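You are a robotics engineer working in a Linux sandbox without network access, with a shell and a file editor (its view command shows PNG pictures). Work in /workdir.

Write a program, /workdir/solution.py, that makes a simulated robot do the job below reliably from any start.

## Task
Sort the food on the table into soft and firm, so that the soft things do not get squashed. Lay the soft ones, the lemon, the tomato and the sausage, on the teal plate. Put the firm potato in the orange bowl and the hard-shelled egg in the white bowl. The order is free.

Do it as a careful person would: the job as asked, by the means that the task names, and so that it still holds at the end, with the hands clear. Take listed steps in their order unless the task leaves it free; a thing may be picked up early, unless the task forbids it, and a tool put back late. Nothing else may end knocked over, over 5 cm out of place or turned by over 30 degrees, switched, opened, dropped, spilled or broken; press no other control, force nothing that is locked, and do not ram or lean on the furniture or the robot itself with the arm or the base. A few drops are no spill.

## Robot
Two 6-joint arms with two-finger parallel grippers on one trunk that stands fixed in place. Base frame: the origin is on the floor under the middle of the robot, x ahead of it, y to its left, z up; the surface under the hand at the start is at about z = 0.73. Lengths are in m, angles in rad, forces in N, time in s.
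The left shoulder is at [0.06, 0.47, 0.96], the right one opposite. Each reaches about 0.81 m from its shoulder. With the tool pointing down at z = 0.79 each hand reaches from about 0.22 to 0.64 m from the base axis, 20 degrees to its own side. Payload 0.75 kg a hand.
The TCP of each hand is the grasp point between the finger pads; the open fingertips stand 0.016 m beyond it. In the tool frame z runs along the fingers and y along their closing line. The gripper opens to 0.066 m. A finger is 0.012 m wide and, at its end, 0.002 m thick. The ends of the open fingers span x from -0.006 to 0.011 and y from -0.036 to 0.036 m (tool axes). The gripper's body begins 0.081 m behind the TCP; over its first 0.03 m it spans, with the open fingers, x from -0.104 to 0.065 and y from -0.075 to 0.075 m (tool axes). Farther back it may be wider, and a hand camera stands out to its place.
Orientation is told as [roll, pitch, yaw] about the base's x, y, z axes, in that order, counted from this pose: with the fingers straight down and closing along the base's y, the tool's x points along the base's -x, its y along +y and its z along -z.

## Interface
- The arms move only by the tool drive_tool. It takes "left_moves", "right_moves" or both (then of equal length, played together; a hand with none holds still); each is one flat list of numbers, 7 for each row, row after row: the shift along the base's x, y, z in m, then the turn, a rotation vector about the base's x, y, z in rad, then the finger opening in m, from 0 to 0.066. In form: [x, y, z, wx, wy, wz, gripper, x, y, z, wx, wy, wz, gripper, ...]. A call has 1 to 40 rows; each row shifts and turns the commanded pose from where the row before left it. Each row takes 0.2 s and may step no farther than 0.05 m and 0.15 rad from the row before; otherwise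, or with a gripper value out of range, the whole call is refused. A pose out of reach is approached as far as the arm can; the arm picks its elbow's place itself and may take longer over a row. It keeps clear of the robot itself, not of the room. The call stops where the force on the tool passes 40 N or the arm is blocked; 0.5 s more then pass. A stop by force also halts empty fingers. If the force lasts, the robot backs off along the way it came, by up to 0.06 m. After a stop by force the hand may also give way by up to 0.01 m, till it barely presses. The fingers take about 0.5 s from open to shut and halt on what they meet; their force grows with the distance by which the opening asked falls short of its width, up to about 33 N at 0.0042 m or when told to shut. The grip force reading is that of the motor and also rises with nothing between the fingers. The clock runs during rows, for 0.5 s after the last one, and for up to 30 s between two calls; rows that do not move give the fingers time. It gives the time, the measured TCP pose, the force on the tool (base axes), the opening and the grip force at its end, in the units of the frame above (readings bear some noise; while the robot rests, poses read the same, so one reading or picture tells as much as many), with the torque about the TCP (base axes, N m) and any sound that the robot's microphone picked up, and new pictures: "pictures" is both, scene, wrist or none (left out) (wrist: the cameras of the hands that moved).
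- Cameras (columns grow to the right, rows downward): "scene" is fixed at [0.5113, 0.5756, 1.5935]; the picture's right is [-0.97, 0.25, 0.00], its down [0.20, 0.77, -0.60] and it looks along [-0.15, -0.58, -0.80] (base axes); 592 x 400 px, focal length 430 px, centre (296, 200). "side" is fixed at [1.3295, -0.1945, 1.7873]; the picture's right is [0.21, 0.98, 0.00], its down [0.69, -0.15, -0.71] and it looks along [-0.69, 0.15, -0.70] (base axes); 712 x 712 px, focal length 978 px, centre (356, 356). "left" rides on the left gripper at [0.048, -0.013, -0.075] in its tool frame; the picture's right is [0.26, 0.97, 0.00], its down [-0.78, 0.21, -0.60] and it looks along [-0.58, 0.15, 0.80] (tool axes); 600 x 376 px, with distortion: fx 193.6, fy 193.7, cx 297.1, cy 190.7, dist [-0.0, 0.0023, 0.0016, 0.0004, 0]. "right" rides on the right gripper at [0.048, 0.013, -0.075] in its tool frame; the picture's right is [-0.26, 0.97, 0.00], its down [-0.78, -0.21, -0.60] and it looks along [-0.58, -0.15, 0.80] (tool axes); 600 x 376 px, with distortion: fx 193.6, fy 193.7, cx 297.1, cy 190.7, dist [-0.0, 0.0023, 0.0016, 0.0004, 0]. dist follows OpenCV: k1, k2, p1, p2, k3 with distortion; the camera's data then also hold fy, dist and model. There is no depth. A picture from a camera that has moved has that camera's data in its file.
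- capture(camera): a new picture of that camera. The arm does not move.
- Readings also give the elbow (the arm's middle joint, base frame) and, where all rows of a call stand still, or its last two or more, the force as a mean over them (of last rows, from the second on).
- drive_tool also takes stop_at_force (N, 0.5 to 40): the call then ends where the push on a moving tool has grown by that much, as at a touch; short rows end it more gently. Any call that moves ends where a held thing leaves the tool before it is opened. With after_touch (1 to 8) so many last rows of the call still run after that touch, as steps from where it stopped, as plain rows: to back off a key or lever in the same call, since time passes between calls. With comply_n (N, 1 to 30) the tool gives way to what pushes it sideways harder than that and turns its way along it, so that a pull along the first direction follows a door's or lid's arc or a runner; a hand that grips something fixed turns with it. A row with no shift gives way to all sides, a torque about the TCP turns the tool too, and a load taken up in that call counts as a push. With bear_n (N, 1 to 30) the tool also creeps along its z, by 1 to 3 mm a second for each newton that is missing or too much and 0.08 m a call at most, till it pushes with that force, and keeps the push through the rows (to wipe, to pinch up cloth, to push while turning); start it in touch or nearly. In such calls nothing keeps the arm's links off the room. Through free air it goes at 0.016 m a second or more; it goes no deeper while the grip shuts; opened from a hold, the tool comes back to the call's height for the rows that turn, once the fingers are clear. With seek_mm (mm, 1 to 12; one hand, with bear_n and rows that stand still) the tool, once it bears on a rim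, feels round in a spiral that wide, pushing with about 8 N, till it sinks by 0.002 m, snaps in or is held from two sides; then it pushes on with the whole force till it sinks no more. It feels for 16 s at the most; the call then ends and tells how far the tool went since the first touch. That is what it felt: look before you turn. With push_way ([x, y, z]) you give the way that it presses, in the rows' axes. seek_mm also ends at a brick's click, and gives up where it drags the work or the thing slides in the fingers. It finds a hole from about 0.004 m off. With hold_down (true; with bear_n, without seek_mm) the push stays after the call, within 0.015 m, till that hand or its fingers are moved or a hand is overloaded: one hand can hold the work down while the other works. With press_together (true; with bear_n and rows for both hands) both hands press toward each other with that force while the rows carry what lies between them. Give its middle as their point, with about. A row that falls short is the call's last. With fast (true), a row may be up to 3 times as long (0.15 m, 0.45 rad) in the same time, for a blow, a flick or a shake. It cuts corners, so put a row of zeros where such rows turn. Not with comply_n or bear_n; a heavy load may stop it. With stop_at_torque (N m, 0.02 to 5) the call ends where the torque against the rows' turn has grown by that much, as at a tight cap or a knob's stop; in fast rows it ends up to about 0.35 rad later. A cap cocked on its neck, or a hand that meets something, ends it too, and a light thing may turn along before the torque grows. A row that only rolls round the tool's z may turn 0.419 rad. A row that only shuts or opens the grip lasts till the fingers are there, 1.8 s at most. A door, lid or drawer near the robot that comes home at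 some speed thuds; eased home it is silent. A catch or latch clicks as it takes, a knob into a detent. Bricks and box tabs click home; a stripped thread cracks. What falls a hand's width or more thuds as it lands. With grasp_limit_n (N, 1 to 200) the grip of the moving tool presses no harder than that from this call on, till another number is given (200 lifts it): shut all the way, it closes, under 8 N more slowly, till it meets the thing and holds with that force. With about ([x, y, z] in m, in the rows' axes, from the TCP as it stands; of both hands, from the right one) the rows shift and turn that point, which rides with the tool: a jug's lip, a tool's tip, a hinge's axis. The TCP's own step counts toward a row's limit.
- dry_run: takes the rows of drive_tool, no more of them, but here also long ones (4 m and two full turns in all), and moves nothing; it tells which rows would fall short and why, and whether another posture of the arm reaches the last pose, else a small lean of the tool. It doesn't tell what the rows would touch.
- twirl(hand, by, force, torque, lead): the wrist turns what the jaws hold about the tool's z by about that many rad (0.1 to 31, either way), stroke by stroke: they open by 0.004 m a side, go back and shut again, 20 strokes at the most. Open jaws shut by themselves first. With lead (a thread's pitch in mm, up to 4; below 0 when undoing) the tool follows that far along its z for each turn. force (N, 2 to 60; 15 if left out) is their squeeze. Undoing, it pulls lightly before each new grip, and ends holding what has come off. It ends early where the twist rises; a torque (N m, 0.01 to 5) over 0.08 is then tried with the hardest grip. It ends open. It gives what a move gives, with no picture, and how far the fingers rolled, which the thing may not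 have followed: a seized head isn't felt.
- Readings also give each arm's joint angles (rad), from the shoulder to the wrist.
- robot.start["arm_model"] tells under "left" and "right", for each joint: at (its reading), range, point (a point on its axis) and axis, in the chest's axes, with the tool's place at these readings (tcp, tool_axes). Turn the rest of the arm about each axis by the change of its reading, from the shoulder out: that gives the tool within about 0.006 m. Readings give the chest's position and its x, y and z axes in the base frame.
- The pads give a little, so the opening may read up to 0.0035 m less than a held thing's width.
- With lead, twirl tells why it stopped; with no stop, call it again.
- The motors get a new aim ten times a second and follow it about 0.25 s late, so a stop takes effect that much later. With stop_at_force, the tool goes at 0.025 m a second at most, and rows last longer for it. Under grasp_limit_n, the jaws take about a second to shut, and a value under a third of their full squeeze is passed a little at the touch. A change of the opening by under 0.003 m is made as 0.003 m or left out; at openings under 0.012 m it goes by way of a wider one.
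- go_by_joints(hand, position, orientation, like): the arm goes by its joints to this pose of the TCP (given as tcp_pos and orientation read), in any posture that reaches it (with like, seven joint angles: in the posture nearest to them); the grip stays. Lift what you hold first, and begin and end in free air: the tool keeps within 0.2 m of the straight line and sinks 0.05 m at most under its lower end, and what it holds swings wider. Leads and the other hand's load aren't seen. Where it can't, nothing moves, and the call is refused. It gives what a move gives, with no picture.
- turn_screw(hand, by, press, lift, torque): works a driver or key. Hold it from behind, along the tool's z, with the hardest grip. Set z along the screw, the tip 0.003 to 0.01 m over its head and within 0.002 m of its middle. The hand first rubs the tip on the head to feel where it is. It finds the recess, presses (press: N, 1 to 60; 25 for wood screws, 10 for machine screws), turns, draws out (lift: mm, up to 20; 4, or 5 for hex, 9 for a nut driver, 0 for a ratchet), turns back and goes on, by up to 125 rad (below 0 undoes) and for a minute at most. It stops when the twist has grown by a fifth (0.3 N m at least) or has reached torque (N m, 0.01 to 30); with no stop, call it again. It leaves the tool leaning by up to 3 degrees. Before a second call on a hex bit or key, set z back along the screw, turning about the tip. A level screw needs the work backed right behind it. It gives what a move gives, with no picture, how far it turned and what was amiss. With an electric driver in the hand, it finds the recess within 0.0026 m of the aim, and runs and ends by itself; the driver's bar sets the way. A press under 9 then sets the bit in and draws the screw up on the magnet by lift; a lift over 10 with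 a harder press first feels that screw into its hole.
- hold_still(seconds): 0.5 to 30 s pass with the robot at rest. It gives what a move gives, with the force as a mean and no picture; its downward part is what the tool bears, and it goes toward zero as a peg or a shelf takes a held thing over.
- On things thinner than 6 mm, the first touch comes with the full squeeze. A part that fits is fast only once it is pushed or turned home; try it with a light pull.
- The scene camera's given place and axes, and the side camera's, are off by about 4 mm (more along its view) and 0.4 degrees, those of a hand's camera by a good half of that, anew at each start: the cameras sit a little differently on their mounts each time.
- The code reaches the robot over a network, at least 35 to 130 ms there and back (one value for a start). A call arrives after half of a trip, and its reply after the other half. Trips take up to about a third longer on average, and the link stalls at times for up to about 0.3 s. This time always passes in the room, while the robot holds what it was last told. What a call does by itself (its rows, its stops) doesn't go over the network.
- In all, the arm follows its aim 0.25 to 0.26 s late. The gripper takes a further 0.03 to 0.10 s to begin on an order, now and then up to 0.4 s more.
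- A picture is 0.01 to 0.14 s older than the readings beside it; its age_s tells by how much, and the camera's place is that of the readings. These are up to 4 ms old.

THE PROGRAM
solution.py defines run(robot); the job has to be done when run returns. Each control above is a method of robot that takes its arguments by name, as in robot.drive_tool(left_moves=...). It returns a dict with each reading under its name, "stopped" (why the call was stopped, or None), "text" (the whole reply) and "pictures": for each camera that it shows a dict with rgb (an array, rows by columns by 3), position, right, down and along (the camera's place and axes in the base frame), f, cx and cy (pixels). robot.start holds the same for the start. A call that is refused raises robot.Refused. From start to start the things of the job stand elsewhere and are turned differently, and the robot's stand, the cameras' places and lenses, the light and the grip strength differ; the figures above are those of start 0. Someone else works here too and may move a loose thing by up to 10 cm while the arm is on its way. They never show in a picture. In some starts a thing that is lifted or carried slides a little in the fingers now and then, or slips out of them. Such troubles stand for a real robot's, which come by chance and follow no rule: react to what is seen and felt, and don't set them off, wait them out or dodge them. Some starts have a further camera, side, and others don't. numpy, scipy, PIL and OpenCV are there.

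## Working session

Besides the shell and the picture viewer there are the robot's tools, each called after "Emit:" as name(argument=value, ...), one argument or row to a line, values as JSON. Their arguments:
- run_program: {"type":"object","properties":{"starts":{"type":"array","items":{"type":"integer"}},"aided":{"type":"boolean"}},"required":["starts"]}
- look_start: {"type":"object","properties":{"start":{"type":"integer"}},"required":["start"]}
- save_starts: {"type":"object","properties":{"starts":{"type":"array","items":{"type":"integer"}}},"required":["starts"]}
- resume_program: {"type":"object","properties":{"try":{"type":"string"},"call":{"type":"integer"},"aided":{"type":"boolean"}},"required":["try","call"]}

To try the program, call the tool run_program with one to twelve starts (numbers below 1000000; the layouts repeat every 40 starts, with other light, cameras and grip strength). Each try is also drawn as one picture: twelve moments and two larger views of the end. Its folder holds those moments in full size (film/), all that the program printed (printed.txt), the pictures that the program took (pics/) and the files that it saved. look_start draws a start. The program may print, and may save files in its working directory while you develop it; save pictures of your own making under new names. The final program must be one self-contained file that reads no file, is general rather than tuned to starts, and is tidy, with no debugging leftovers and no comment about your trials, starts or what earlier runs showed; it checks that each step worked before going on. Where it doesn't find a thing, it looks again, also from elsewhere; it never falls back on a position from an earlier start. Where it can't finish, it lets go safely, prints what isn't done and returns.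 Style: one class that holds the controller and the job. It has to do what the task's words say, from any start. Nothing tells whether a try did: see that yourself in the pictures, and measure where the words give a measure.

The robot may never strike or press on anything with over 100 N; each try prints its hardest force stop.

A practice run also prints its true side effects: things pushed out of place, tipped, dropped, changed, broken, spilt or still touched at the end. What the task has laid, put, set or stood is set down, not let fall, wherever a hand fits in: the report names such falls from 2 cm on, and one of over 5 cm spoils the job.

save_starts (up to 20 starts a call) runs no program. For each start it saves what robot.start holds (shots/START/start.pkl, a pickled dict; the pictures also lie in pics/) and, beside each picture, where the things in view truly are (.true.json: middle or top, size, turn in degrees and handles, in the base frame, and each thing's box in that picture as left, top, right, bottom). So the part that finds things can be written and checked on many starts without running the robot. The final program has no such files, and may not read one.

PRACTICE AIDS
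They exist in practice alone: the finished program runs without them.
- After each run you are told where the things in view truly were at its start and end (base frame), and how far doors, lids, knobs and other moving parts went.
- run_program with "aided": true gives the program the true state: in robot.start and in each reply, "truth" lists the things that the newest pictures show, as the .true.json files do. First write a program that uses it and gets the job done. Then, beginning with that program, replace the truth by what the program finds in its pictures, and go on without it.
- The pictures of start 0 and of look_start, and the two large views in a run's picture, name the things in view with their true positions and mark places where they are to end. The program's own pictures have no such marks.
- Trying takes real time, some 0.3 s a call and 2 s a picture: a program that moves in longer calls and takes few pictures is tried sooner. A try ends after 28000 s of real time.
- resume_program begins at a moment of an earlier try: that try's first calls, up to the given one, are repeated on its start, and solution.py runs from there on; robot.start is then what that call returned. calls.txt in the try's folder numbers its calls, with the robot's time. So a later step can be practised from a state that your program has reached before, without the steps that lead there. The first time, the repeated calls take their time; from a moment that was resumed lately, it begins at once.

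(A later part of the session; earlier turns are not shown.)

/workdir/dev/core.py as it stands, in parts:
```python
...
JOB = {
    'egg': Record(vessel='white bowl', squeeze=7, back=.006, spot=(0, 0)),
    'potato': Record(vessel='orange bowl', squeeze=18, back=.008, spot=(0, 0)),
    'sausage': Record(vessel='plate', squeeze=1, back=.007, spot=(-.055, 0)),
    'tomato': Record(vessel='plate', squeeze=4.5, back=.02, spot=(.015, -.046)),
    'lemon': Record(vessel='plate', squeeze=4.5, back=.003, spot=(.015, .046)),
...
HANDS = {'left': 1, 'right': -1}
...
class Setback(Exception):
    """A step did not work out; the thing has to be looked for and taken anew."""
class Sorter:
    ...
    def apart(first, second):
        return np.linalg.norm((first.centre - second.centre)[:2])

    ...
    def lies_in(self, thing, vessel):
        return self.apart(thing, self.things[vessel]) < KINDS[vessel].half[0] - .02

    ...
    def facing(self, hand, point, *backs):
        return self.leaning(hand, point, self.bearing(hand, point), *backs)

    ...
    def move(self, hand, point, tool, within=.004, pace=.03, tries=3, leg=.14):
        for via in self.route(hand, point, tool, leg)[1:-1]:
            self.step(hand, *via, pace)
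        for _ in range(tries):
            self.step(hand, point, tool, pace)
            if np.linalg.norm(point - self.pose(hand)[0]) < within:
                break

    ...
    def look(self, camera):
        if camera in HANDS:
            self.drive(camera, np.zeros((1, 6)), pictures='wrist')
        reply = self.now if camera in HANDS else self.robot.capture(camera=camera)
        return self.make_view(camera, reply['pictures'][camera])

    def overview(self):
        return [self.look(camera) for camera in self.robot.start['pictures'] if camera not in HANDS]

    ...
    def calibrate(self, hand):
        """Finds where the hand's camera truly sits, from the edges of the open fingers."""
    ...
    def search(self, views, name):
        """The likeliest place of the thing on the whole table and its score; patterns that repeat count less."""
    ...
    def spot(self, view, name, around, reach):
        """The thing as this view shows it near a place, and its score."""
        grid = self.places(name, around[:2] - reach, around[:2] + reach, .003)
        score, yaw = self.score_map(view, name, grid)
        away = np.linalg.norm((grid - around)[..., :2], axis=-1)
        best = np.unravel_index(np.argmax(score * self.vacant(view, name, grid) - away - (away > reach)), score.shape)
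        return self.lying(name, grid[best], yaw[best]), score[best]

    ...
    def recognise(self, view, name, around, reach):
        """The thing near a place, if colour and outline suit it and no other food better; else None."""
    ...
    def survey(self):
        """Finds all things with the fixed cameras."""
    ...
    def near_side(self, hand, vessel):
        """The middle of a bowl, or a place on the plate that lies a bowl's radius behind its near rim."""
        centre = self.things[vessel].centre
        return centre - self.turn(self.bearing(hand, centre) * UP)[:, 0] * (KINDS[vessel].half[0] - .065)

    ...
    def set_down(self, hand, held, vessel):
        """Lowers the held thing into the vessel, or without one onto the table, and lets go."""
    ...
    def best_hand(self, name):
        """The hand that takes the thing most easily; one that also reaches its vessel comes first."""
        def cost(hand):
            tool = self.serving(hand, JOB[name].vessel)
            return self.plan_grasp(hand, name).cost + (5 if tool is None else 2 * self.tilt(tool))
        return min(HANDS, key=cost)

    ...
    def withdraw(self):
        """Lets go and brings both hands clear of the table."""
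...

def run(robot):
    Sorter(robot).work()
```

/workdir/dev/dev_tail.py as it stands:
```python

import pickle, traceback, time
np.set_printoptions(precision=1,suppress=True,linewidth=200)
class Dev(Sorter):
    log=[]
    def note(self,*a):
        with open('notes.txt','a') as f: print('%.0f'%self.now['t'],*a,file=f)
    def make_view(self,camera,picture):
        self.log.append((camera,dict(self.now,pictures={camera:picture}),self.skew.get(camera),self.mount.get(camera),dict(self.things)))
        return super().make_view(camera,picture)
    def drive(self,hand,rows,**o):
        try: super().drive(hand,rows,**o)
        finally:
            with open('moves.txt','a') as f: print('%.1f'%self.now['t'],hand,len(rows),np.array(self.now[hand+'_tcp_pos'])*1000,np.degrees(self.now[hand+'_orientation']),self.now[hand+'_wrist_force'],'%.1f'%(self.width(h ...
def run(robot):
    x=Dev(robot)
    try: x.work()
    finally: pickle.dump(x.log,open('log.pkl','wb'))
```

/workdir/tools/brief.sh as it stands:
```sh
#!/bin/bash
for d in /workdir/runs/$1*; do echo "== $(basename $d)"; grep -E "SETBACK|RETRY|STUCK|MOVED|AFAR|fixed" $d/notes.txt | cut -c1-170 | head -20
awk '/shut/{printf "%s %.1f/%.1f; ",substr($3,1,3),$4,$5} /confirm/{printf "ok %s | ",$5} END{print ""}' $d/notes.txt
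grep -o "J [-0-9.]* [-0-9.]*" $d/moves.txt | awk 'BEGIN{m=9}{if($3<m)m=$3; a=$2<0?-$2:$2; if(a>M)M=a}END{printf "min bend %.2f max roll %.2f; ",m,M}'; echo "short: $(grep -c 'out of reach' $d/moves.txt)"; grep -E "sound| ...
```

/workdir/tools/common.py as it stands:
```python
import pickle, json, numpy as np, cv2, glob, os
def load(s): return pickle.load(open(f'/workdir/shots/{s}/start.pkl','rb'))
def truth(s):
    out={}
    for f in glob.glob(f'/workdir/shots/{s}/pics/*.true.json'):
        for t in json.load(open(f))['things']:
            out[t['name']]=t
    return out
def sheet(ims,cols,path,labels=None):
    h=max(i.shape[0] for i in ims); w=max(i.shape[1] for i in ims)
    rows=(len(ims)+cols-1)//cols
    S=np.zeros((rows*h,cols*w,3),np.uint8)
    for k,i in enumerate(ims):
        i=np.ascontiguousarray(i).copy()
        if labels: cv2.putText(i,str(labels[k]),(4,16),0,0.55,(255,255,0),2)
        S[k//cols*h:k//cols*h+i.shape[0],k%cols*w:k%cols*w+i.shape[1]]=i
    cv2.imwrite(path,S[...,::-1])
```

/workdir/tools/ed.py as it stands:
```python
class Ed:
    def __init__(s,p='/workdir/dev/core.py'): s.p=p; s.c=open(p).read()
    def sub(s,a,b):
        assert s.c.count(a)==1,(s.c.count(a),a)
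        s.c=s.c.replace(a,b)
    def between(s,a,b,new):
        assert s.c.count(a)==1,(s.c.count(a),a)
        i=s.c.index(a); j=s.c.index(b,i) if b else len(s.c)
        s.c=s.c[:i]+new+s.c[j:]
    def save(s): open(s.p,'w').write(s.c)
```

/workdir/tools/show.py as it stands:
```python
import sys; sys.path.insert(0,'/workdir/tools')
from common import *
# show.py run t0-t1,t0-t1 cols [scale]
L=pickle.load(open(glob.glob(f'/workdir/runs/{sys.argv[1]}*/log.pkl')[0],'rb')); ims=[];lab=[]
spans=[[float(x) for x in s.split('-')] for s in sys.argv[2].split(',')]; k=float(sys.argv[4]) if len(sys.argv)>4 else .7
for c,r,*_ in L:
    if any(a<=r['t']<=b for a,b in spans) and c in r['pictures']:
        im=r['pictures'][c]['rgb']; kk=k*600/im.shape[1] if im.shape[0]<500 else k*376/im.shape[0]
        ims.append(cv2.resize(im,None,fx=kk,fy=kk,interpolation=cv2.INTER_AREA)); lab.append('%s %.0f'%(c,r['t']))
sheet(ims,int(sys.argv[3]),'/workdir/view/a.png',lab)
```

View /workdir/view/a.png

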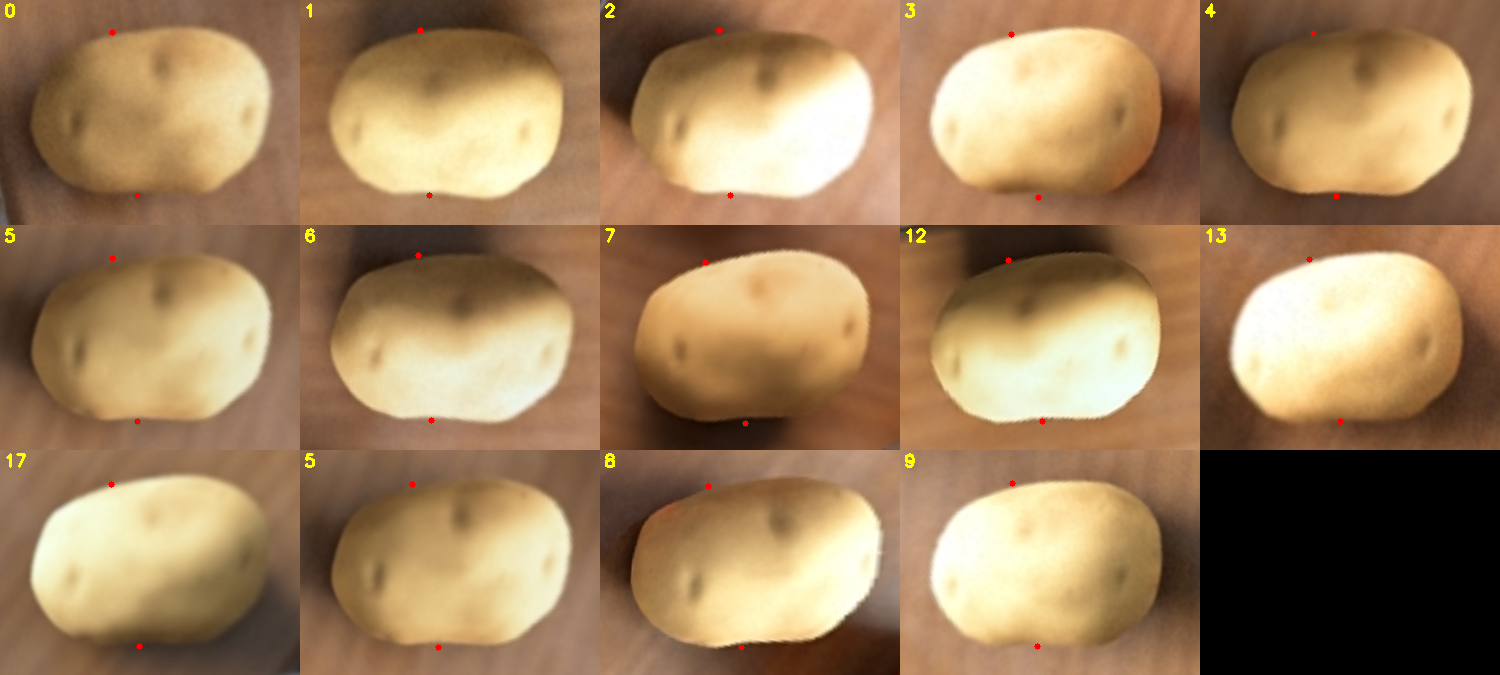

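```bash
cd /workdir; cat > /tmp/e3.py <<'E'
import sys; sys.path.insert(0,'/workdir/tools')
from ed import Ed
e=Ed()
e.sub("""        vessel = JOB[name].vessel
        seen, score = self.spot(self.look(hand), name,""","""        vessel = JOB[name].vessel
        self.regard(hand, self.things[name].centre, .14)
        seen, score = self.spot(self.look(hand), name,""")
e.sub("""                middle = self.near_side(hand, name)
                tool = self.facing(hand, middle, above)
                if tool is None:
                    raise Setback(f'the {hand} hand does not reach the {name}')
                self.move(hand, middle - above * tool[:, 2], tool, within=.01, pace=.015)
""","""                self.regard(hand, self.near_side(hand, name), above)
""")
e.sub("""    def park(self, hand):""","""    def regard(self, hand, point, distance):
        \"\"\"Points the hand at the point from that distance.\"\"\"
        tool = self.facing(hand, point, distance)
        if tool is None:
            raise Setback(f'the {hand} hand does not reach {point.round(2)}')
        self.move(hand, point - distance * tool[:, 2], tool, within=.01, pace=.015)

    def park(self, hand):""")
e.sub("""        self.withdraw()
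        for hand in HANDS:
            self.calibrate(hand)
        while True:
            self.survey()
""","""        while True:
            self.withdraw()
            self.survey()
""")
e.sub("""                self.note('SETBACK', name, setback)
            self.withdraw()
""","""                self.note('SETBACK', name, setback)
""")
e.sub("""        hand = self.best_hand(name)
        direct""","""        hand = self.best_hand(name)
        if not self.mount[hand].any():
            self.calibrate(hand)
        direct""")
e.save()
E
python3 /tmp/e3.py; python3 - <<'E'
p='/workdir/dev/dev_tail.py'; s=open(p).read()
s=s.replace("def run(robot):\n    x=Dev(robot)","def run(robot):\n    if NOSIDE: robot.start['pictures'].pop('side',None)\n    x=Dev(robot)")
open(p,'w').write(s)
E
cat > tools/build.sh <<'E'
#!/bin/bash
cd /workdir; (cat dev/core.py; echo "NOSIDE=${1:-0}"; cat dev/dev_tail.py) > solution.py; python3 -c "import ast;ast.parse(open('solution.py').read())"
E
chmod +x tools/build.sh; tools/build.sh 1
```

```text
(no output)
```

Emit:
run_program(
  starts=[10,11,14,15,16,18,19,52],
)

```text
start 10: the program ran to its end; ended at 337 s after 249 calls; force stops 0; side effects: none; picture: runs/024_start10/film.png
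truly, at the start (base frame, m): lemon middle [0.336, 0.125, 0.758]; teal melamine plate middle [0.66, 0.193, 0.74], turned 38.0 degrees; tomato middle [0.374, -0.041, 0.756]; sausage middle [0.387, 0.214, 0.742]; potato middle [0.323, -0.151, 0.756], turned 13.0 degrees; orange melamine bowl middle [0.52, -0.06, 0.758], turned -180.0 degrees; egg middle [0.316, -0.239, 0.749], turned 113.0 degrees; white melamine bowl middle [0.554, -0.231, 0.758], turned 172.0 degrees; cream checker middle [0.43, -0.35, 0.746], turned -168.0 degrees; cream checker middle [0.39, -0.39, 0.746], turned -118.0 degrees; cream checker middle [0.47, -0.39, 0.746], turned -171.0 degrees; cream checker middle [0.39, -0.47, 0.746], turned -119.0 degrees
truly, at the end (base frame, m): lemon middle [0.702, 0.235, 0.762]; teal melamine plate middle [0.66, 0.193, 0.74], turned 37.0 degrees; tomato middle [0.664, 0.15, 0.76]; sausage middle [0.619, 0.216, 0.746]; potato middle [0.526, -0.061, 0.76], turned 51.0 degrees; orange melamine bowl middle [0.52, -0.06, 0.758], turned 180.0 degrees; egg middle [0.558, -0.233, 0.753], turned 93.0 degrees; white melamine bowl middle [0.554, -0.231, 0.758], turned 172.0 degrees; cream checker middle [0.39, -0.39, 0.746], turned -118.0 degrees; cream checker middle [0.43, -0.35, 0.746], turned -168.0 degrees; cream checker middle [0.39, -0.47, 0.746], turned -119.0 degrees; cream checker middle [0.47, -0.39, 0.746], turned -171.0 degrees

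start 11: the program ran to its end; ended at 372 s after 263 calls; force stops 0; side effects: none; picture: runs/024_start11/film.png
truly, at the start (base frame, m): lemon middle [0.356, 0.127, 0.758]; teal melamine plate middle [0.63, 0.224, 0.74], turned 73.0 degrees; tomato middle [0.366, 0.002, 0.756]; sausage middle [0.33, 0.248, 0.742]; potato middle [0.334, -0.094, 0.756], turned 176.0 degrees; orange melamine bowl middle [0.54, -0.012, 0.758], turned -92.0 degrees; egg middle [0.307, -0.217, 0.749], turned 0.0 degrees; white melamine bowl middle [0.493, -0.181, 0.758], turned -9.0 degrees; cream checker middle [0.407, -0.31, 0.746], turned -168.0 degrees; cream checker middle [0.367, -0.35, 0.746], turned -118.0 degrees; cream checker middle [0.447, -0.35, 0.746], turned -171.0 degrees; cream checker middle [0.367, -0.43, 0.746], turned -119.0 degrees
truly, at the end (base frame, m): lemon middle [0.673, 0.26, 0.762]; teal melamine plate middle [0.63, 0.224, 0.74], turned 73.0 degrees; tomato middle [0.642, 0.179, 0.76]; sausage middle [0.587, 0.246, 0.746]; potato middle [0.542, -0.009, 0.76], turned -92.0 degrees; orange melamine bowl middle [0.538, -0.013, 0.758], turned -91.0 degrees; egg middle [0.492, -0.191, 0.753], turned -54.0 degrees; white melamine bowl middle [0.493, -0.181, 0.758], turned -9.0 degrees; cream checker middle [0.367, -0.35, 0.746], turned -118.0 degrees; cream checker middle [0.367, -0.43, 0.746], turned -119.0 degrees; cream checker middle [0.407, -0.31, 0.746], turned -168.0 degrees; cream checker middle [0.447, -0.35, 0.746], turned -171.0 degrees; cream checker middle [0.367, -0.51, 0.746], turned -100.0 degrees; cream checker middle [0.407, -0.47, 0.746], turned -177.0 degrees

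start 14: the program ran to its end; ended at 366 s after 269 calls; force stops 0; side effects: none; picture: runs/024_start14/film.png
truly, at the start (base frame, m): lemon middle [0.327, 0.174, 0.758]; teal melamine plate middle [0.663, 0.249, 0.74], turned 97.0 degrees; tomato middle [0.354, 0.043, 0.756]; sausage middle [0.435, 0.287, 0.742]; potato middle [0.326, -0.064, 0.756], turned -14.0 degrees; orange melamine bowl middle [0.526, 0.022, 0.758], turned -68.0 degrees; egg middle [0.333, -0.124, 0.755], turned 110.0 degrees; white melamine bowl middle [0.57, -0.149, 0.758], turned 180.0 degrees; cream checker middle [0.48, -0.279, 0.746], turned -168.0 degrees; cream checker middle [0.44, -0.319, 0.746], turned -118.0 degrees
truly, at the end (base frame, m): lemon middle [0.71, 0.282, 0.762]; teal melamine plate middle [0.663, 0.249, 0.74], turned 97.0 degrees; tomato middle [0.677, 0.197, 0.76]; sausage middle [0.612, 0.268, 0.746]; potato middle [0.532, 0.021, 0.76], turned -35.0 degrees; orange melamine bowl middle [0.526, 0.022, 0.758], turned -68.0 degrees; egg middle [0.597, -0.144, 0.754], turned 161.0 degrees; white melamine bowl middle [0.571, -0.149, 0.758], turned -180.0 degrees; cream checker middle [0.44, -0.319, 0.746], turned -118.0 degrees; cream checker middle [0.44, -0.399, 0.746], turned -119.0 degrees; cream checker middle [0.48, -0.279, 0.746], turned -168.0 degrees

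start 15: the program ran to its end; ended at 347 s after 258 calls; force stops 0; side effects: none; picture: runs/024_start15/film.png
truly, at the start (base frame, m): lemon middle [0.358, 0.129, 0.758]; teal melamine plate middle [0.6, 0.173, 0.74], turned -180.0 degrees; tomato middle [0.32, 0.029, 0.756]; sausage middle [0.399, 0.214, 0.742]; potato middle [0.343, -0.104, 0.756], turned 161.0 degrees; orange melamine bowl middle [0.57, -0.027, 0.758], turned -180.0 degrees; egg middle [0.429, -0.204, 0.749], turned 134.0 degrees; white melamine bowl middle [0.551, -0.194, 0.758], turned -12.0 degrees; cream checker middle [0.48, -0.317, 0.746], turned -168.0 degrees; cream checker middle [0.44, -0.357, 0.746], turned -118.0 degrees; cream checker middle [0.52, -0.357, 0.746], turned -171.0 degrees; cream checker middle [0.44, -0.437, 0.746], turned -119.0 degrees; cream checker middle [0.48, -0.477, 0.746], turned -177.0 degrees; red checker middle [0.64, -0.397, 0.746], turned -108.0 degrees; red checker middle [0.6, -0.437, 0.746], turned -106.0 degrees; red checker middle [0.68, -0.357, 0.746], turned -135.0 degrees
truly, at the end (base frame, m): lemon middle [0.639, 0.201, 0.762]; teal melamine plate middle [0.6, 0.173, 0.74], turned -180.0 degrees; tomato middle [0.59, 0.128, 0.76]; sausage middle [0.554, 0.192, 0.746]; potato middle [0.572, -0.025, 0.76], turned -179.0 degrees; orange melamine bowl middle [0.569, -0.031, 0.758], turned 179.0 degrees; egg middle [0.555, -0.193, 0.753], turned 131.0 degrees; white melamine bowl middle [0.551, -0.194, 0.758], turned -12.0 degrees; cream checker middle [0.44, -0.357, 0.746], turned -118.0 degrees; cream checker middle [0.44, -0.437, 0.746], turned -119.0 degrees; cream checker middle [0.48, -0.317, 0.746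], turned -168.0 degrees

start 16: the program ran to its end; ended at 372 s after 262 calls; force stops 0; side effects: none; picture: runs/024_start16/film.png
truly, at the start (base frame, m): lemon middle [0.329, 0.049, 0.758]; teal melamine plate middle [0.631, 0.206, 0.74], turned -166.0 degrees; tomato middle [0.332, -0.045, 0.756]; sausage middle [0.332, 0.252, 0.742]; potato middle [0.435, -0.178, 0.756], turned -110.0 degrees; orange melamine bowl middle [0.57, -0.096, 0.758], turned 180.0 degrees; egg middle [0.317, -0.209, 0.749], turned -93.0 degrees; white melamine bowl middle [0.57, -0.256, 0.758], turned 180.0 degrees; cream checker middle [0.48, -0.386, 0.746], turned -168.0 degrees; cream checker middle [0.44, -0.426, 0.746], turned -118.0 degrees; cream checker middle [0.52, -0.426, 0.746], turned -171.0 degrees
truly, at the end (base frame, m): lemon middle [0.671, 0.232, 0.762]; teal melamine plate middle [0.631, 0.206, 0.74], turned -166.0 degrees; tomato middle [0.623, 0.155, 0.76]; sausage middle [0.586, 0.227, 0.746]; potato middle [0.576, -0.095, 0.762], turned 162.0 degrees; orange melamine bowl middle [0.57, -0.097, 0.758], turned -179.0 degrees; egg middle [0.569, -0.256, 0.753], turned -87.0 degrees; white melamine bowl middle [0.57, -0.256, 0.758], turned 180.0 degrees; cream checker middle [0.44, -0.426, 0.746], turned -118.0 degrees

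start 18: the program ran to its end; ended at 357 s after 262 calls; force stops 0; side effects: none; picture: runs/024_start18/film.png
truly, at the start (base frame, m): lemon middle [0.369, 0.103, 0.758]; teal melamine plate middle [0.653, 0.19, 0.74], turned 37.0 degrees; tomato middle [0.294, 0.005, 0.756]; sausage middle [0.311, 0.19, 0.742]; potato middle [0.387, -0.145, 0.756], turned 37.0 degrees; orange melamine bowl middle [0.545, -0.07, 0.758], turned 180.0 degrees; egg middle [0.398, -0.228, 0.75], turned -105.0 degrees; white melamine bowl middle [0.583, -0.225, 0.758], turned -178.0 degrees; cream checker middle [0.455, -0.36, 0.746], turned -168.0 degrees; cream checker middle [0.415, -0.4, 0.746], turned -118.0 degrees; cream checker middle [0.495, -0.4, 0.746], turned -171.0 degrees; cream checker middle [0.415, -0.48, 0.746], turned -119.0 degrees
truly, at the end (base frame, m): lemon middle [0.69, 0.229, 0.762]; teal melamine plate middle [0.653, 0.19, 0.74], turned 37.0 degrees; tomato middle [0.653, 0.14, 0.76]; sausage middle [0.609, 0.213, 0.746]; potato middle [0.549, -0.069, 0.76], turned 47.0 degrees; orange melamine bowl middle [0.545, -0.07, 0.758], turned 180.0 degrees; egg middle [0.579, -0.217, 0.753], turned -51.0 degrees; white melamine bowl middle [0.583, -0.225, 0.758], turned -178.0 degrees; cream checker middle [0.415, -0.4, 0.746], turned -118.0 degrees; cream checker middle [0.455, -0.36, 0.746], turned -168.0 degrees; cream checker middle [0.415, -0.48, 0.746], turned -119.0 degrees

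start 19: the program ran to its end; ended at 371 s after 273 calls; force stops 0; side effects: none; picture: runs/024_start19/film.png
truly, at the start (base frame, m): lemon middle [0.377, 0.009, 0.758]; teal melamine plate middle [0.616, 0.096, 0.74], turned -90.0 degrees; tomato middle [0.359, -0.165, 0.756]; sausage middle [0.351, 0.165, 0.742]; potato middle [0.309, -0.298, 0.756], turned -55.0 degrees; orange melamine bowl middle [0.633, -0.122, 0.758], turned -62.0 degrees; egg middle [0.42, -0.405, 0.75], turned 11.0 degrees; white melamine bowl middle [0.594, -0.316, 0.758], turned -170.0 degrees; cream checker middle [0.494, -0.46, 0.746], turned -168.0 degrees; cream checker middle [0.454, -0.5, 0.746], turned -118.0 degrees; cream checker middle [0.534, -0.5, 0.746], turned -171.0 degrees
truly, at the end (base frame, m): lemon middle [0.675, 0.107, 0.762]; teal melamine plate middle [0.616, 0.096, 0.74], turned -91.0 degrees; tomato middle [0.612, 0.051, 0.76]; sausage middle [0.574, 0.129, 0.746]; potato middle [0.645, -0.119, 0.762], turned -174.0 degrees; orange melamine bowl middle [0.637, -0.121, 0.758], turned -63.0 degrees; egg middle [0.587, -0.318, 0.753], turned -41.0 degrees; white melamine bowl middle [0.594, -0.316, 0.758], turned -170.0 degrees

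start 52: the program ran to its end; ended at 391 s after 279 calls; force stops 0; side effects: none; picture: runs/024_start52/film.png
truly, at the start (base frame, m): lemon middle [0.355, 0.213, 0.758]; teal melamine plate middle [0.694, 0.212, 0.74], turned -83.0 degrees; tomato middle [0.325, 0.095, 0.756]; sausage middle [0.507, 0.252, 0.742]; potato middle [0.347, -0.052, 0.756], turned -79.0 degrees; orange melamine bowl middle [0.599, -0.032, 0.758], turned 93.0 degrees; egg middle [0.4, -0.181, 0.749], turned 121.0 degrees; white melamine bowl middle [0.645, -0.189, 0.758], turned 93.0 degrees; cream checker middle [0.517, -0.31, 0.746], turned -168.0 degrees; cream checker middle [0.477, -0.35, 0.746], turned -118.0 degrees; cream checker middle [0.557, -0.35, 0.746], turned -171.0 degrees; cream checker middle [0.477, -0.43, 0.746], turned -119.0 degrees
truly, at the end (base frame, m): lemon middle [0.742, 0.234, 0.762]; teal melamine plate middle [0.694, 0.212, 0.74], turned -83.0 degrees; tomato middle [0.714, 0.164, 0.76]; sausage middle [0.642, 0.236, 0.746]; potato middle [0.6, -0.028, 0.76], turned -142.0 degrees; orange melamine bowl middle [0.6, -0.034, 0.758], turned 93.0 degrees; egg middle [0.654, -0.196, 0.754], turned 110.0 degrees; white melamine bowl middle [0.644, -0.189, 0.758], turned 92.0 degrees; cream checker middle [0.477, -0.35, 0.746], turned -118.0 degrees
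```

```bash
cd /workdir; tools/brief.sh 024; head -9 runs/024_start14/notes.txt; awk '$1<=100' runs/024_start14/notes.txt | grep -v survey | cut -c1-130; grep -h "survey" runs/024_*/notes.txt | awk '{n=$3; s=$NF; if(!(n in m)||s<m[n])m[n]=s} END{for(k in m)print k,m[k]}'; python3 tools/show.py 024_start14 0-82 4 .6
```

```text
== 024_start10
egg 46.2/6.3; ok 0.75 | pot 62.1/17.0; ok 0.55 | sau 19.1/1.4; ok 0.70 | tom 61.2/3.6; ok 0.67 | lem 55.9/4.0; ok 0.75 | 
min bend 0.56 max roll 0.20; short: 0
== 024_start11
egg 40.5/6.3; ok 0.78 | pot 63.6/18.3; ok 0.42 | sau 19.0/1.7; ok 0.57 | tom 61.5/3.3; ok 0.56 | lem 55.4/3.2; ok 0.57 | 
min bend 0.54 max roll 0.13; short: 0
== 024_start14
egg 40.7/6.9; ok 0.63 | pot 62.1/16.1; ok 0.36 | sau 17.9/2.0; ok 0.67 | tom 61.9/6.3; ok 0.59 | lem 55.0/5.5; ok 0.78 | 
min bend 0.70 max roll 0.11; short: 0
== 024_start15
egg 40.8/8.9; ok 0.40 | pot 63.9/15.8; ok 0.28 | sau 19.5/1.2; ok 0.75 | tom 63.0/5.8; ok 0.68 | lem 55.2/5.6; ok 0.81 | 
min bend 0.65 max roll 0.11; short: 0
== 024_start16
egg 42.1/8.5; ok 0.71 | pot 64.0/16.8; ok 0.42 | sau 19.5/1.7; ok 0.74 | tom 61.6/6.7; ok 0.68 | lem 55.4/4.5; ok 0.68 | 
min bend 0.56 max roll 0.09; short: 0
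== 024_start18
egg 41.7/5.7; ok 0.77 | pot 62.4/15.6; ok 0.54 | sau 19.5/1.1; ok 0.80 | tom 61.6/4.7; ok 0.64 | lem 55.8/5.2; ok 0.75 | 
min bend 0.59 max roll 0.09; short: 0
== 024_start19
egg 41.6/6.3; ok 0.79 | pot 63.4/18.3; ok 0.40 | sau 19.8/0.7; ok 0.63 | tom 58.1/5.2; tom 60.1/4.2; ok 0.67 | lem 55.8/3.6; ok 0.82 | 
min bend 0.43 max roll 0.16; short: 0
== 024_start52
365 fixed plate score 0.35 [-23.7   3.7   0.2]
365 VESSEL MOVED plate [ -4.7 -14.3   0.2]
egg 40.9/6.5; ok 0.84 | pot 64.0/16.7; ok 0.55 | sau 19.5/0.6; ok 0.71 | tom 61.7/4.2; ok 0.63 | lem 55.1/5.0; ok 0.70 | 
min bend 0.43 max roll 0.14; short: 0
7 survey plate [668. 260. 749.] score 0.76
7 survey orange bowl [528.  36. 786.] score 0.72
7 survey white bowl [ 568. -136.  786.] score 0.85
7 survey tomato [360.  56. 758.] score 0.67
7 survey lemon [332.  188.  758.5] score 0.73
7 survey potato [336. -48. 757.] score 0.55
7 survey sausage [432. 304. 742.] score 0.57
7 survey egg [ 324. -112.  751.] score 0.48
16   sees white bowl score 0.83 agree 1.00 moved [ -0.5 -17.9  -0. ]
16   sees white bowl score 0.83 agree 1.00 moved [ -0.5 -17.9  -0. ]
19   sight white bowl score 0.81 agree 1.00 skew [-0.9 -0.5  0. ] size 1.000 [ -4.6   0.8 159.5]
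22   sight white bowl score 0.83 agree 1.00 skew [-0.8 -1.   0. ] size 0.999 [-2.8  0.3 95.7]
22 visit white bowl [ 570.2 -152.4  785.4] skew [ 0.8 -1.   0.1]
26   sees egg score 0.54 agree 0.99 moved [ 12.  -15.9  -0. ]
26   sees potato score 0.80 agree 0.93 moved [ -6.6 -21.6  -0.1]
26 take egg right tilt 0 room 10.7 back 6.0
30   sight egg score 0.60 agree 0.97 skew [-0.   0.1 -0. ] size 1.006 [  0.8   0.4 130.3]
33   sight egg score 0.61 agree 0.95 skew [ 0.1 -0.2  0. ] size 1.010 [-1.4 -1.5 84. ]
37   sight egg score 0.66 agree 0.92 skew [-0.2 -0.2 -0. ] size 1.014 [ 1.4  0.3 55. ]
39   sight egg score 0.68 agree 0.90 skew [-0.1 -0.2 -0. ] size 1.018 [-0.5 -1.7 34.5]
42 down egg [ 1.   0.3 -0.8] [-8.0, -8.8, 6.6]
45 shut egg 40.7 6.9
46 seat egg [2.6 0.  5.3] [ 4.   1.1 -0. ] agree 0.90
46 carry egg bottom 77
56 seat egg [2.6 0.  5.3] [4.1 0.4 1.2] agree 0.93
56   sees white bowl score 0.83 agree 1.00 moved [-0.6 -0.   0.6]
56 release egg [ 571.4 -151.6  767. ] tilt 11 lift 5.1 room 57.0
56 carry egg bottom 77
62 at [1.  0.9 1.9] 40.7 [-7.5, -4.0, 4.2]
71 confirm egg score 0.63 [27.4  3.5 -0.2]
85   sees orange bowl score 0.65 agree 1.00 moved [-3.  -4.1 -0.2]
85   sees white bowl score 0.39 agree 0.95 moved [-11.    7.3   0.1]
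89   sight orange bowl score 0.69 agree 1.00 skew [0.1 1.2 0. ] size 1.000 [ -0.6   1.7 163. ]
92   sight orange bowl score 0.64 agree 1.00 skew [ 1.  -0.4  0. ] size 0.999 [-6.8 -4.  94.3]
92 visit orange bowl [527.2  25.9 785.4] skew [-0.9 -0.4 -0.3]
96   sees potato score 0.77 agree 0.89 moved [-2.1 -9.2  0. ]
96   sees tomato score 0.70 agree 0.98 moved [ -2.5 -14.6   0. ]
96 take potato left tilt 9 room 19.9 back 8.0
99   sight potato score 0.72 agree 0.89 skew [-0.   0.4 -0. ] size 1.005 [ -2.    1.7 130.3]
orange 0.47
sausage 0.27
potato 0.21
tomato 0.43
white 0.48
plate 0.16
egg 0.24
lemon 0.41
```

View /workdir/view/a.png

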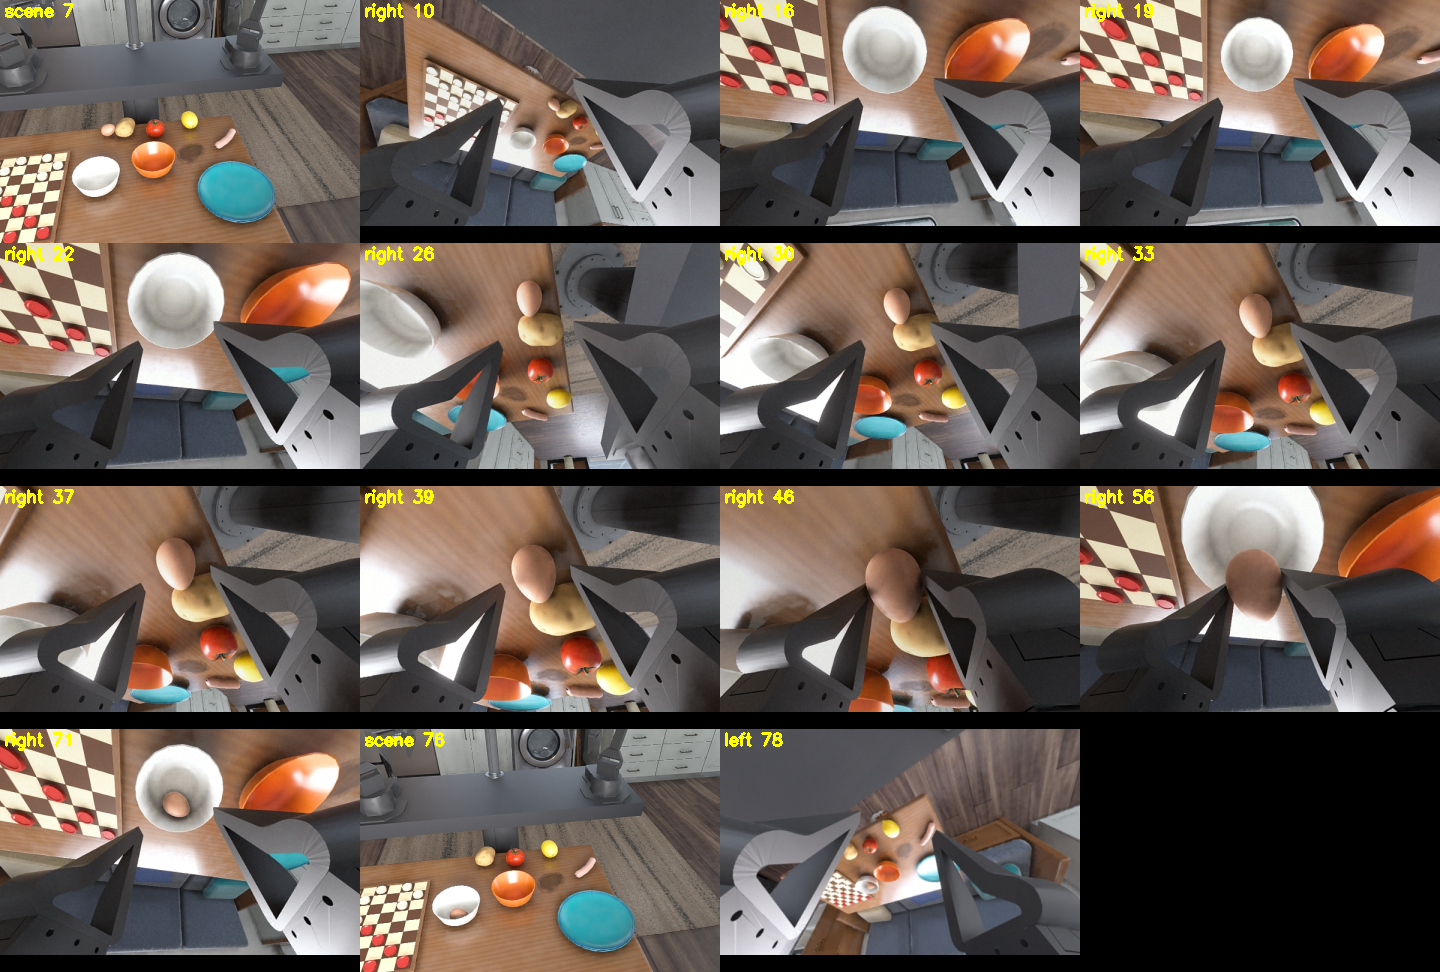

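```bash
cd /workdir; for d in runs/024_*; do echo $(basename $d) $(for n in plate potato egg sausage; do echo -n "| $n: "; grep "survey $n" $d/notes.txt | awk '{printf "%s ",$NF}'; done); done; grep -c seek runs/024_*/notes.txt; awk '$1>=318' runs/024_start52/notes.txt | grep -v sight | cut -c1-120; python3 - <<'E'
import sys; sys.path.insert(0,'/workdir/tools')
from common import *
ims=[];lab=[]
for d in sorted(glob.glob('/workdir/runs/024_*')):
    L=[l for l in pickle.load(open(d+'/log.pkl','rb')) if l[0]=='scene']; ims.append(cv2.resize(L[-1][1]['pictures']['scene']['rgb'],None,fx=.8,fy=.8,interpolation=cv2.INTER_AREA)); lab.append(d[-7:])
L=[l for l in pickle.load(open('/workdir/runs/024_start52/log.pkl','rb')) if l[0]=='scene']; ims.append(cv2.resize(L[-2][1]['pictures']['scene']['rgb'],None,fx=.8,fy=.8,interpolation=cv2.INTER_AREA)); lab.append('52 inspect')
sheet(ims,3,'/workdir/view/a.png',lab)
E
```

```text
024_start10 | plate: 0.75 0.75 0.75 0.61 0.46 0.32 | potato: 0.66 0.66 0.44 0.44 0.44 0.44 | egg: 0.40 0.61 0.61 0.60 0.61 0.60 | sausage: 0.49 0.51 0.50 0.61 0.53 0.58
024_start11 | plate: 0.75 0.75 0.74 0.61 0.46 0.34 | potato: 0.71 0.71 0.34 0.29 0.28 0.30 | egg: 0.66 0.35 0.36 0.35 0.35 0.36 | sausage: 0.69 0.69 0.68 0.54 0.60 0.62
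024_start14 | plate: 0.76 0.75 0.75 0.64 0.49 0.33 | potato: 0.55 0.59 0.27 0.25 0.26 0.26 | egg: 0.48 0.24 0.25 0.24 0.24 0.24 | sausage: 0.57 0.57 0.57 0.55 0.56 0.58
024_start15 | plate: 0.70 0.69 0.70 0.55 0.40 0.25 | potato: 0.67 0.68 0.42 0.46 0.43 0.43 | egg: 0.38 0.45 0.43 0.44 0.42 0.46 | sausage: 0.43 0.41 0.40 0.65 0.56 0.56
024_start16 | plate: 0.73 0.73 0.73 0.60 0.45 0.28 | potato: 0.62 0.60 0.22 0.21 0.22 0.22 | egg: 0.41 0.51 0.51 0.50 0.52 0.51 | sausage: 0.53 0.52 0.52 0.58 0.58 0.64
024_start18 | plate: 0.68 0.69 0.68 0.56 0.40 0.16 | potato: 0.60 0.59 0.30 0.30 0.30 0.30 | egg: 0.50 0.64 0.65 0.64 0.63 0.63 | sausage: 0.49 0.51 0.50 0.53 0.56 0.67
024_start19 | plate: 0.78 0.78 0.78 0.67 0.51 0.33 | potato: 0.71 0.72 0.42 0.42 0.42 0.41 | egg: 0.44 0.55 0.55 0.54 0.54 0.53 | sausage: 0.55 0.55 0.55 0.45 0.46 0.51
024_start52 | plate: 0.84 0.84 0.84 0.69 0.51 0.26 | potato: 0.60 0.63 0.22 0.21 0.21 0.22 | egg: 0.42 0.33 0.32 0.31 0.32 0.30 | sausage: 0.29 0.30 0.27 0.39 0.39 0.48
runs/024_start10/notes.txt:0
runs/024_start11/notes.txt:0
runs/024_start14/notes.txt:0
runs/024_start15/notes.txt:0
runs/024_start16/notes.txt:0
runs/024_start18/notes.txt:0
runs/024_start19/notes.txt:0
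runs/024_start52/notes.txt:0
320   sees plate score 0.37 agree 0.99 moved [11.1  3.6  0. ]
320   sees tomato score 0.62 agree 0.96 moved [ 0.7  3.4 -0. ]
320   sees sausage score 0.70 agree 0.98 moved [-5.  -7.1 -0. ]
326 visit plate [695.7 216.3 748.8] skew [ 0.2 -0.1  0.1]
333   sees lemon score 0.73 agree 0.96 moved [18.4 -6.2 -0.1]
333 take lemon left tilt 0 room 100.0 back 3.0
347 down lemon [-1.5  1.9 -0.8] [1.2, -1.1, 4.8]
349 shut lemon 55.1 5.0
349 seat lemon [-1.6  0.   1.8] [-2.   0.4  2.4] agree 0.93
349 carry lemon bottom 49
365 seat lemon [-1.6  0.   1.8] [-3.7 -1.4  3.8] agree 0.93
365   sees plate score 0.39 agree 0.97 moved [  0.2 -13.2   0.5]
365 fixed plate score 0.35 [-23.7   3.7   0.2]
365   sees plate score 0.23 agree 0.99 moved [ 19. -18.  -0.]
365 VESSEL MOVED plate [ -4.7 -14.3   0.2]
365 carry lemon bottom 37
371 seat lemon [-3.3 -0.   3.1] [-3.4 -0.1  3.4] agree 0.93
371   sees plate score 0.32 agree 0.78 moved [ 3.4 10.5 -0. ]
371 release lemon [720.9 248.6 773.1] tilt 39 lift 8.8 room 12.2
371 carry lemon bottom 37
376 at [0.3 0.7 2. ] 54.800000000000004 [-22.5, 7.5, 5.0]
384 confirm lemon score 0.70 [21.8 -8.8 -6.1]
390 survey plate [672. 220. 749.] score 0.26
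390 survey orange bowl [588. -28. 786.] score 0.55
390 survey white bowl [ 632. -184.  786.] score 0.68
390 survey tomato [704.  164.  764.2] score 0.45
390 survey lemon [728.  244.  764.3] score 0.45
390 survey potato [584.  -12.  761.4] score 0.22
390 survey sausage [628.  244.  746.9] score 0.48
390 survey egg [ 640.  -192.   755.1] score 0.30
```

View /workdir/view/a.png

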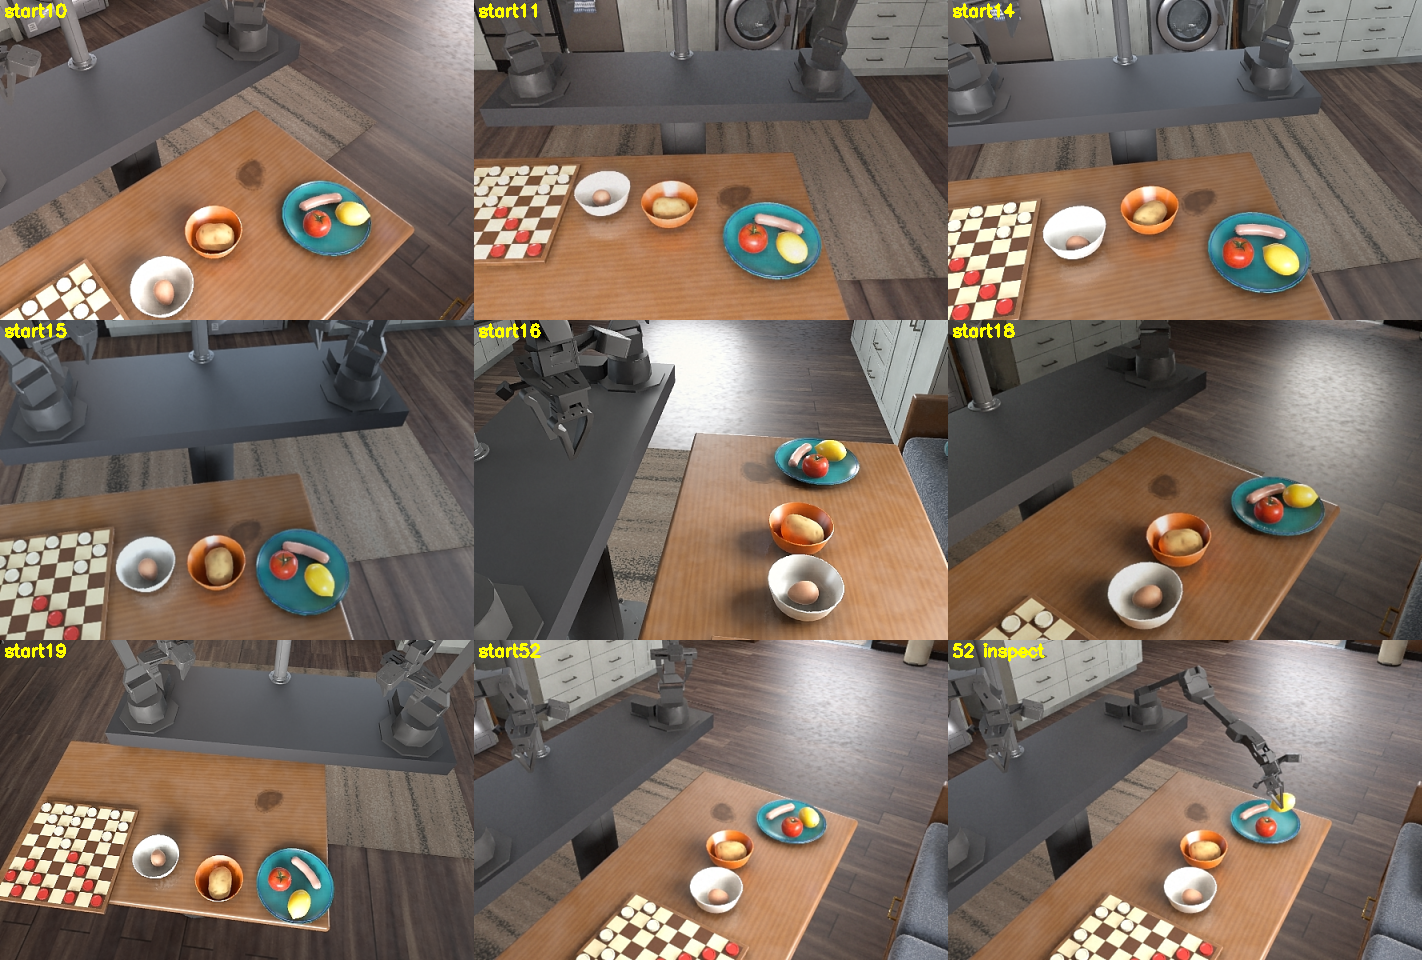

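```bash
cd /workdir; cat > /tmp/e4.py <<'E'
import sys; sys.path.insert(0,'/workdir/tools')
from ed import Ed
e=Ed()
e.c=e.c.replace('self.placed','self.settled')
e.sub("""        self.settled = {}                                        # things that were seen lying in their vessel
""","""        self.settled = {}                                       # as seen from close by, where they are to stay
""")
e.sub("""            if tool is None:
                self.refuted[name].append(thing.centre)
                raise Setback(f'the {hand} hand does not reach the {name}')
""","""            if tool is None:
                raise self.refute(name, f'is out of the reach of the {hand} hand')
""")
e.sub("""                self.refuted[name].append(thing.centre)
                raise Setback(f'the {name} is not where it was seen')
""","""                raise self.refute(name, 'is not where it was seen')
""")
e.sub("""    def hover(self, hand""","""    def refute(self, name, trouble):
        \"\"\"Makes later searches doubt the thing's present place.\"\"\"
        self.refuted[name].append(self.things[name].centre)
        self.settled.pop(name, None)
        return Setback(f'the {name} {trouble}')

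    def hover(self, hand""")
e.between("            self.things[name], score = self.search(self.overview(), name)\n","    # ------------------------------------------------------------------ taking",'''            seen, score = self.search(self.overview(), name)
            self.note('AFAR', name, seen.centre * 1000, 'score %.2f' % score)
            if score < .35 or self.apart(seen, surveyed) > .03:
                raise
            vessel = surveyed
        self.things[name] = self.settled[name] = vessel

''')
e.between("        known = self.things[vessel]\n        seen = self.recognise","    def set_down(self",'''        known = self.things[vessel]
        # From here the hand's camera sees too little of the plate's rim to search for it.
        reach, margin = (.01, .03) if vessel == 'plate' else (.13, .012)
        seen = self.recognise(view, vessel, known.centre, reach)
        if seen is None:
            (seen, score), margin = self.search(self.overview(), vessel), .03
            self.note('fixed', vessel, 'score %.2f' % score, (seen.centre - known.centre) * 1000)
            if score < .15:
                raise Setback(f'the {vessel} is not seen')
        if self.apart(seen, known) < margin:
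            return True
        self.note('VESSEL MOVED', vessel, (seen.centre - known.centre) * 1000)
        for thing in [self.things[name] for name in JOB if self.lies_in(self.things[name], vessel)]:
            thing.centre = thing.centre + seen.centre - known.centre
        self.things[vessel] = self.settled[vessel] = seen
        return False

''')
e.save()
E
python3 /tmp/e4.py; awk '$1>=44 && $1<=58' runs/024_start16/moves.txt | cut -c1-100; grep -E " (4[4-9]|5[0-8])\.[0-9] s" runs/024_start16/calls.txt; cat > solution.py <<'E'
def run(robot):
    r = robot.drive_tool(right_moves=[0, 0, 0, 0, 0, 0, .066] * 10, pictures='wrist')
    print(r['text'][-300:], [l for l in r['text'].split('\n') if 'sound' in l or 'hear' in l or 'thud' in l])
    robot.hold_still(seconds=3)
E
```

```text
44.8 right 2 [ 317.2 -215.3  755.1] [ 0.7  2.  19. ] [0.8, 0.3, 5.4] 42.1 8.5 J 0.04 0.65  []
45.5 right 1 [ 317.1 -215.4  755.1] [ 0.7  2.  19. ] [0.7, 0.4, 5.1] 42.1 8.4 J 0.04 0.65  []
48.1 right 9 [ 317. -215.  832.] [ 0.9  1.7 18.8] [-1.5, -1.2, -10.2] 42.1 8.3 J 0.04 0.87  []
49.7 right 5 [ 380.1 -227.1  830.9] [ 1.2  1.4 19.8] [-14.1, -8.2, 0.2] 42.1 7.9 J 0.04 0.93  []
51.3 right 5 [ 441.8 -238.6  830.8] [ 1.1  1.4 20.8] [-15.8, -9.0, 0.4] 42.1 8.3 J 0.03 1.02  []
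52.9 right 5 [ 505.4 -250.1  829. ] [ 0.9  1.3 21.9] [-19.7, -9.2, 0.1] 42.1 8.6 J 0.02 1.14  []
54.5 right 5 [ 566.4 -262.4  826.7] [ 1.   1.4 22.4] [-25.8, -10.2, 0.2] 42.1 8.3 J 0.02 1.31  []
55.5 right 2 [ 567.1 -260.4  823.3] [ 1.2  1.  22.4] [27.0, 9.4, -3.4] 42.1 8.4 J 0.02 1.29  []
56.4 right 2 [ 564.6 -260.   827.9] [ 1.   1.3 22.6] [18.4, 7.8, -6.1] 42.1 7.4 J 0.02 1.30  []
57.2 right 1 [ 564.9 -259.8  828.9] [ 1.1  1.2 22.7] [20.6, 8.5, -4.6] 42.1 8.2 J 0.02 1.30  []
32 44.8 s drive_tool
33 45.5 s drive_tool
34 48.1 s drive_tool
35 49.7 s drive_tool
36 51.3 s drive_tool
37 52.9 s drive_tool
38 54.5 s drive_tool
39 55.5 s drive_tool
40 56.4 s drive_tool
41 57.2 s drive_tool
42 58.4 s drive_tool
```

Emit:
resume_program(
  try="024_start16",
  call=35,
)

```text
start 16: the program ran to its end; ended at 57 s after 2 calls; force stops 0; side effects: egg broken; spilled 28 ml or g; egg was dropped, not set down; something was spilt; egg was let fall 6082 cm into its place; picture: runs/025_start16/film.png
truly, at the start (base frame, m): lemon middle [0.329, 0.049, 0.758]; teal melamine plate middle [0.631, 0.206, 0.74], turned -166.0 degrees; tomato middle [0.332, -0.045, 0.756]; sausage middle [0.332, 0.252, 0.742]; potato middle [0.435, -0.178, 0.756], turned -110.0 degrees; orange melamine bowl middle [0.57, -0.096, 0.758], turned 180.0 degrees; egg middle [0.317, -0.209, 0.749], turned -93.0 degrees; white melamine bowl middle [0.57, -0.256, 0.758], turned 180.0 degrees; cream checker middle [0.48, -0.386, 0.746], turned -168.0 degrees; cream checker middle [0.44, -0.426, 0.746], turned -118.0 degrees; cream checker middle [0.52, -0.426, 0.746], turned -171.0 degrees
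truly, at the end (base frame, m): lemon middle [0.329, 0.049, 0.758]; teal melamine plate middle [0.631, 0.206, 0.74], turned -166.0 degrees; tomato middle [0.332, -0.045, 0.756]; sausage middle [0.332, 0.252, 0.742]; potato middle [0.435, -0.178, 0.756], turned -110.0 degrees; orange melamine bowl middle [0.57, -0.096, 0.758], turned 180.0 degrees; egg middle [-0.727, -3.998, -60.012], turned -97.0 degrees; white melamine bowl middle [0.57, -0.256, 0.758], turned 180.0 degrees; cream checker middle [0.48, -0.386, 0.746], turned -168.0 degrees; cream checker middle [0.44, -0.426, 0.746], turned -118.0 degrees; cream checker middle [0.52, -0.426, 0.746], turned -171.0 degrees; cream checker middle [0.44, -0.506, 0.746], turned -119.0 degrees; cream checker middle [0.48, -0.546, 0.746], turned -177.0 degrees; red checker middle [0.64, -0.466, 0.746], turned -108.0 degrees; red checker middle [0.6, -0.506, 0.746], turned -106.0 degrees; red checker middle [0.68, -0.426, 0.746], turned -135.0 degrees
ip_force: 0.1
right_joint angles: [0.635, 0.391, 0.0, 1.843, 0.033, 0.927, 0.267]
right_elbow: [0.1962, -0.37, 1.2149]
right joints allow a turn about the tool's z of: [2.793, -3.316]
chest position: [-0.0001, 0.0001, 0.96]
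chest axes: [[1.0, 0.0, 0.0], [0.0, 1.0, 0.0], [0.0, 0.0, 1.0]]
heard: crash ['heard: crash']
```

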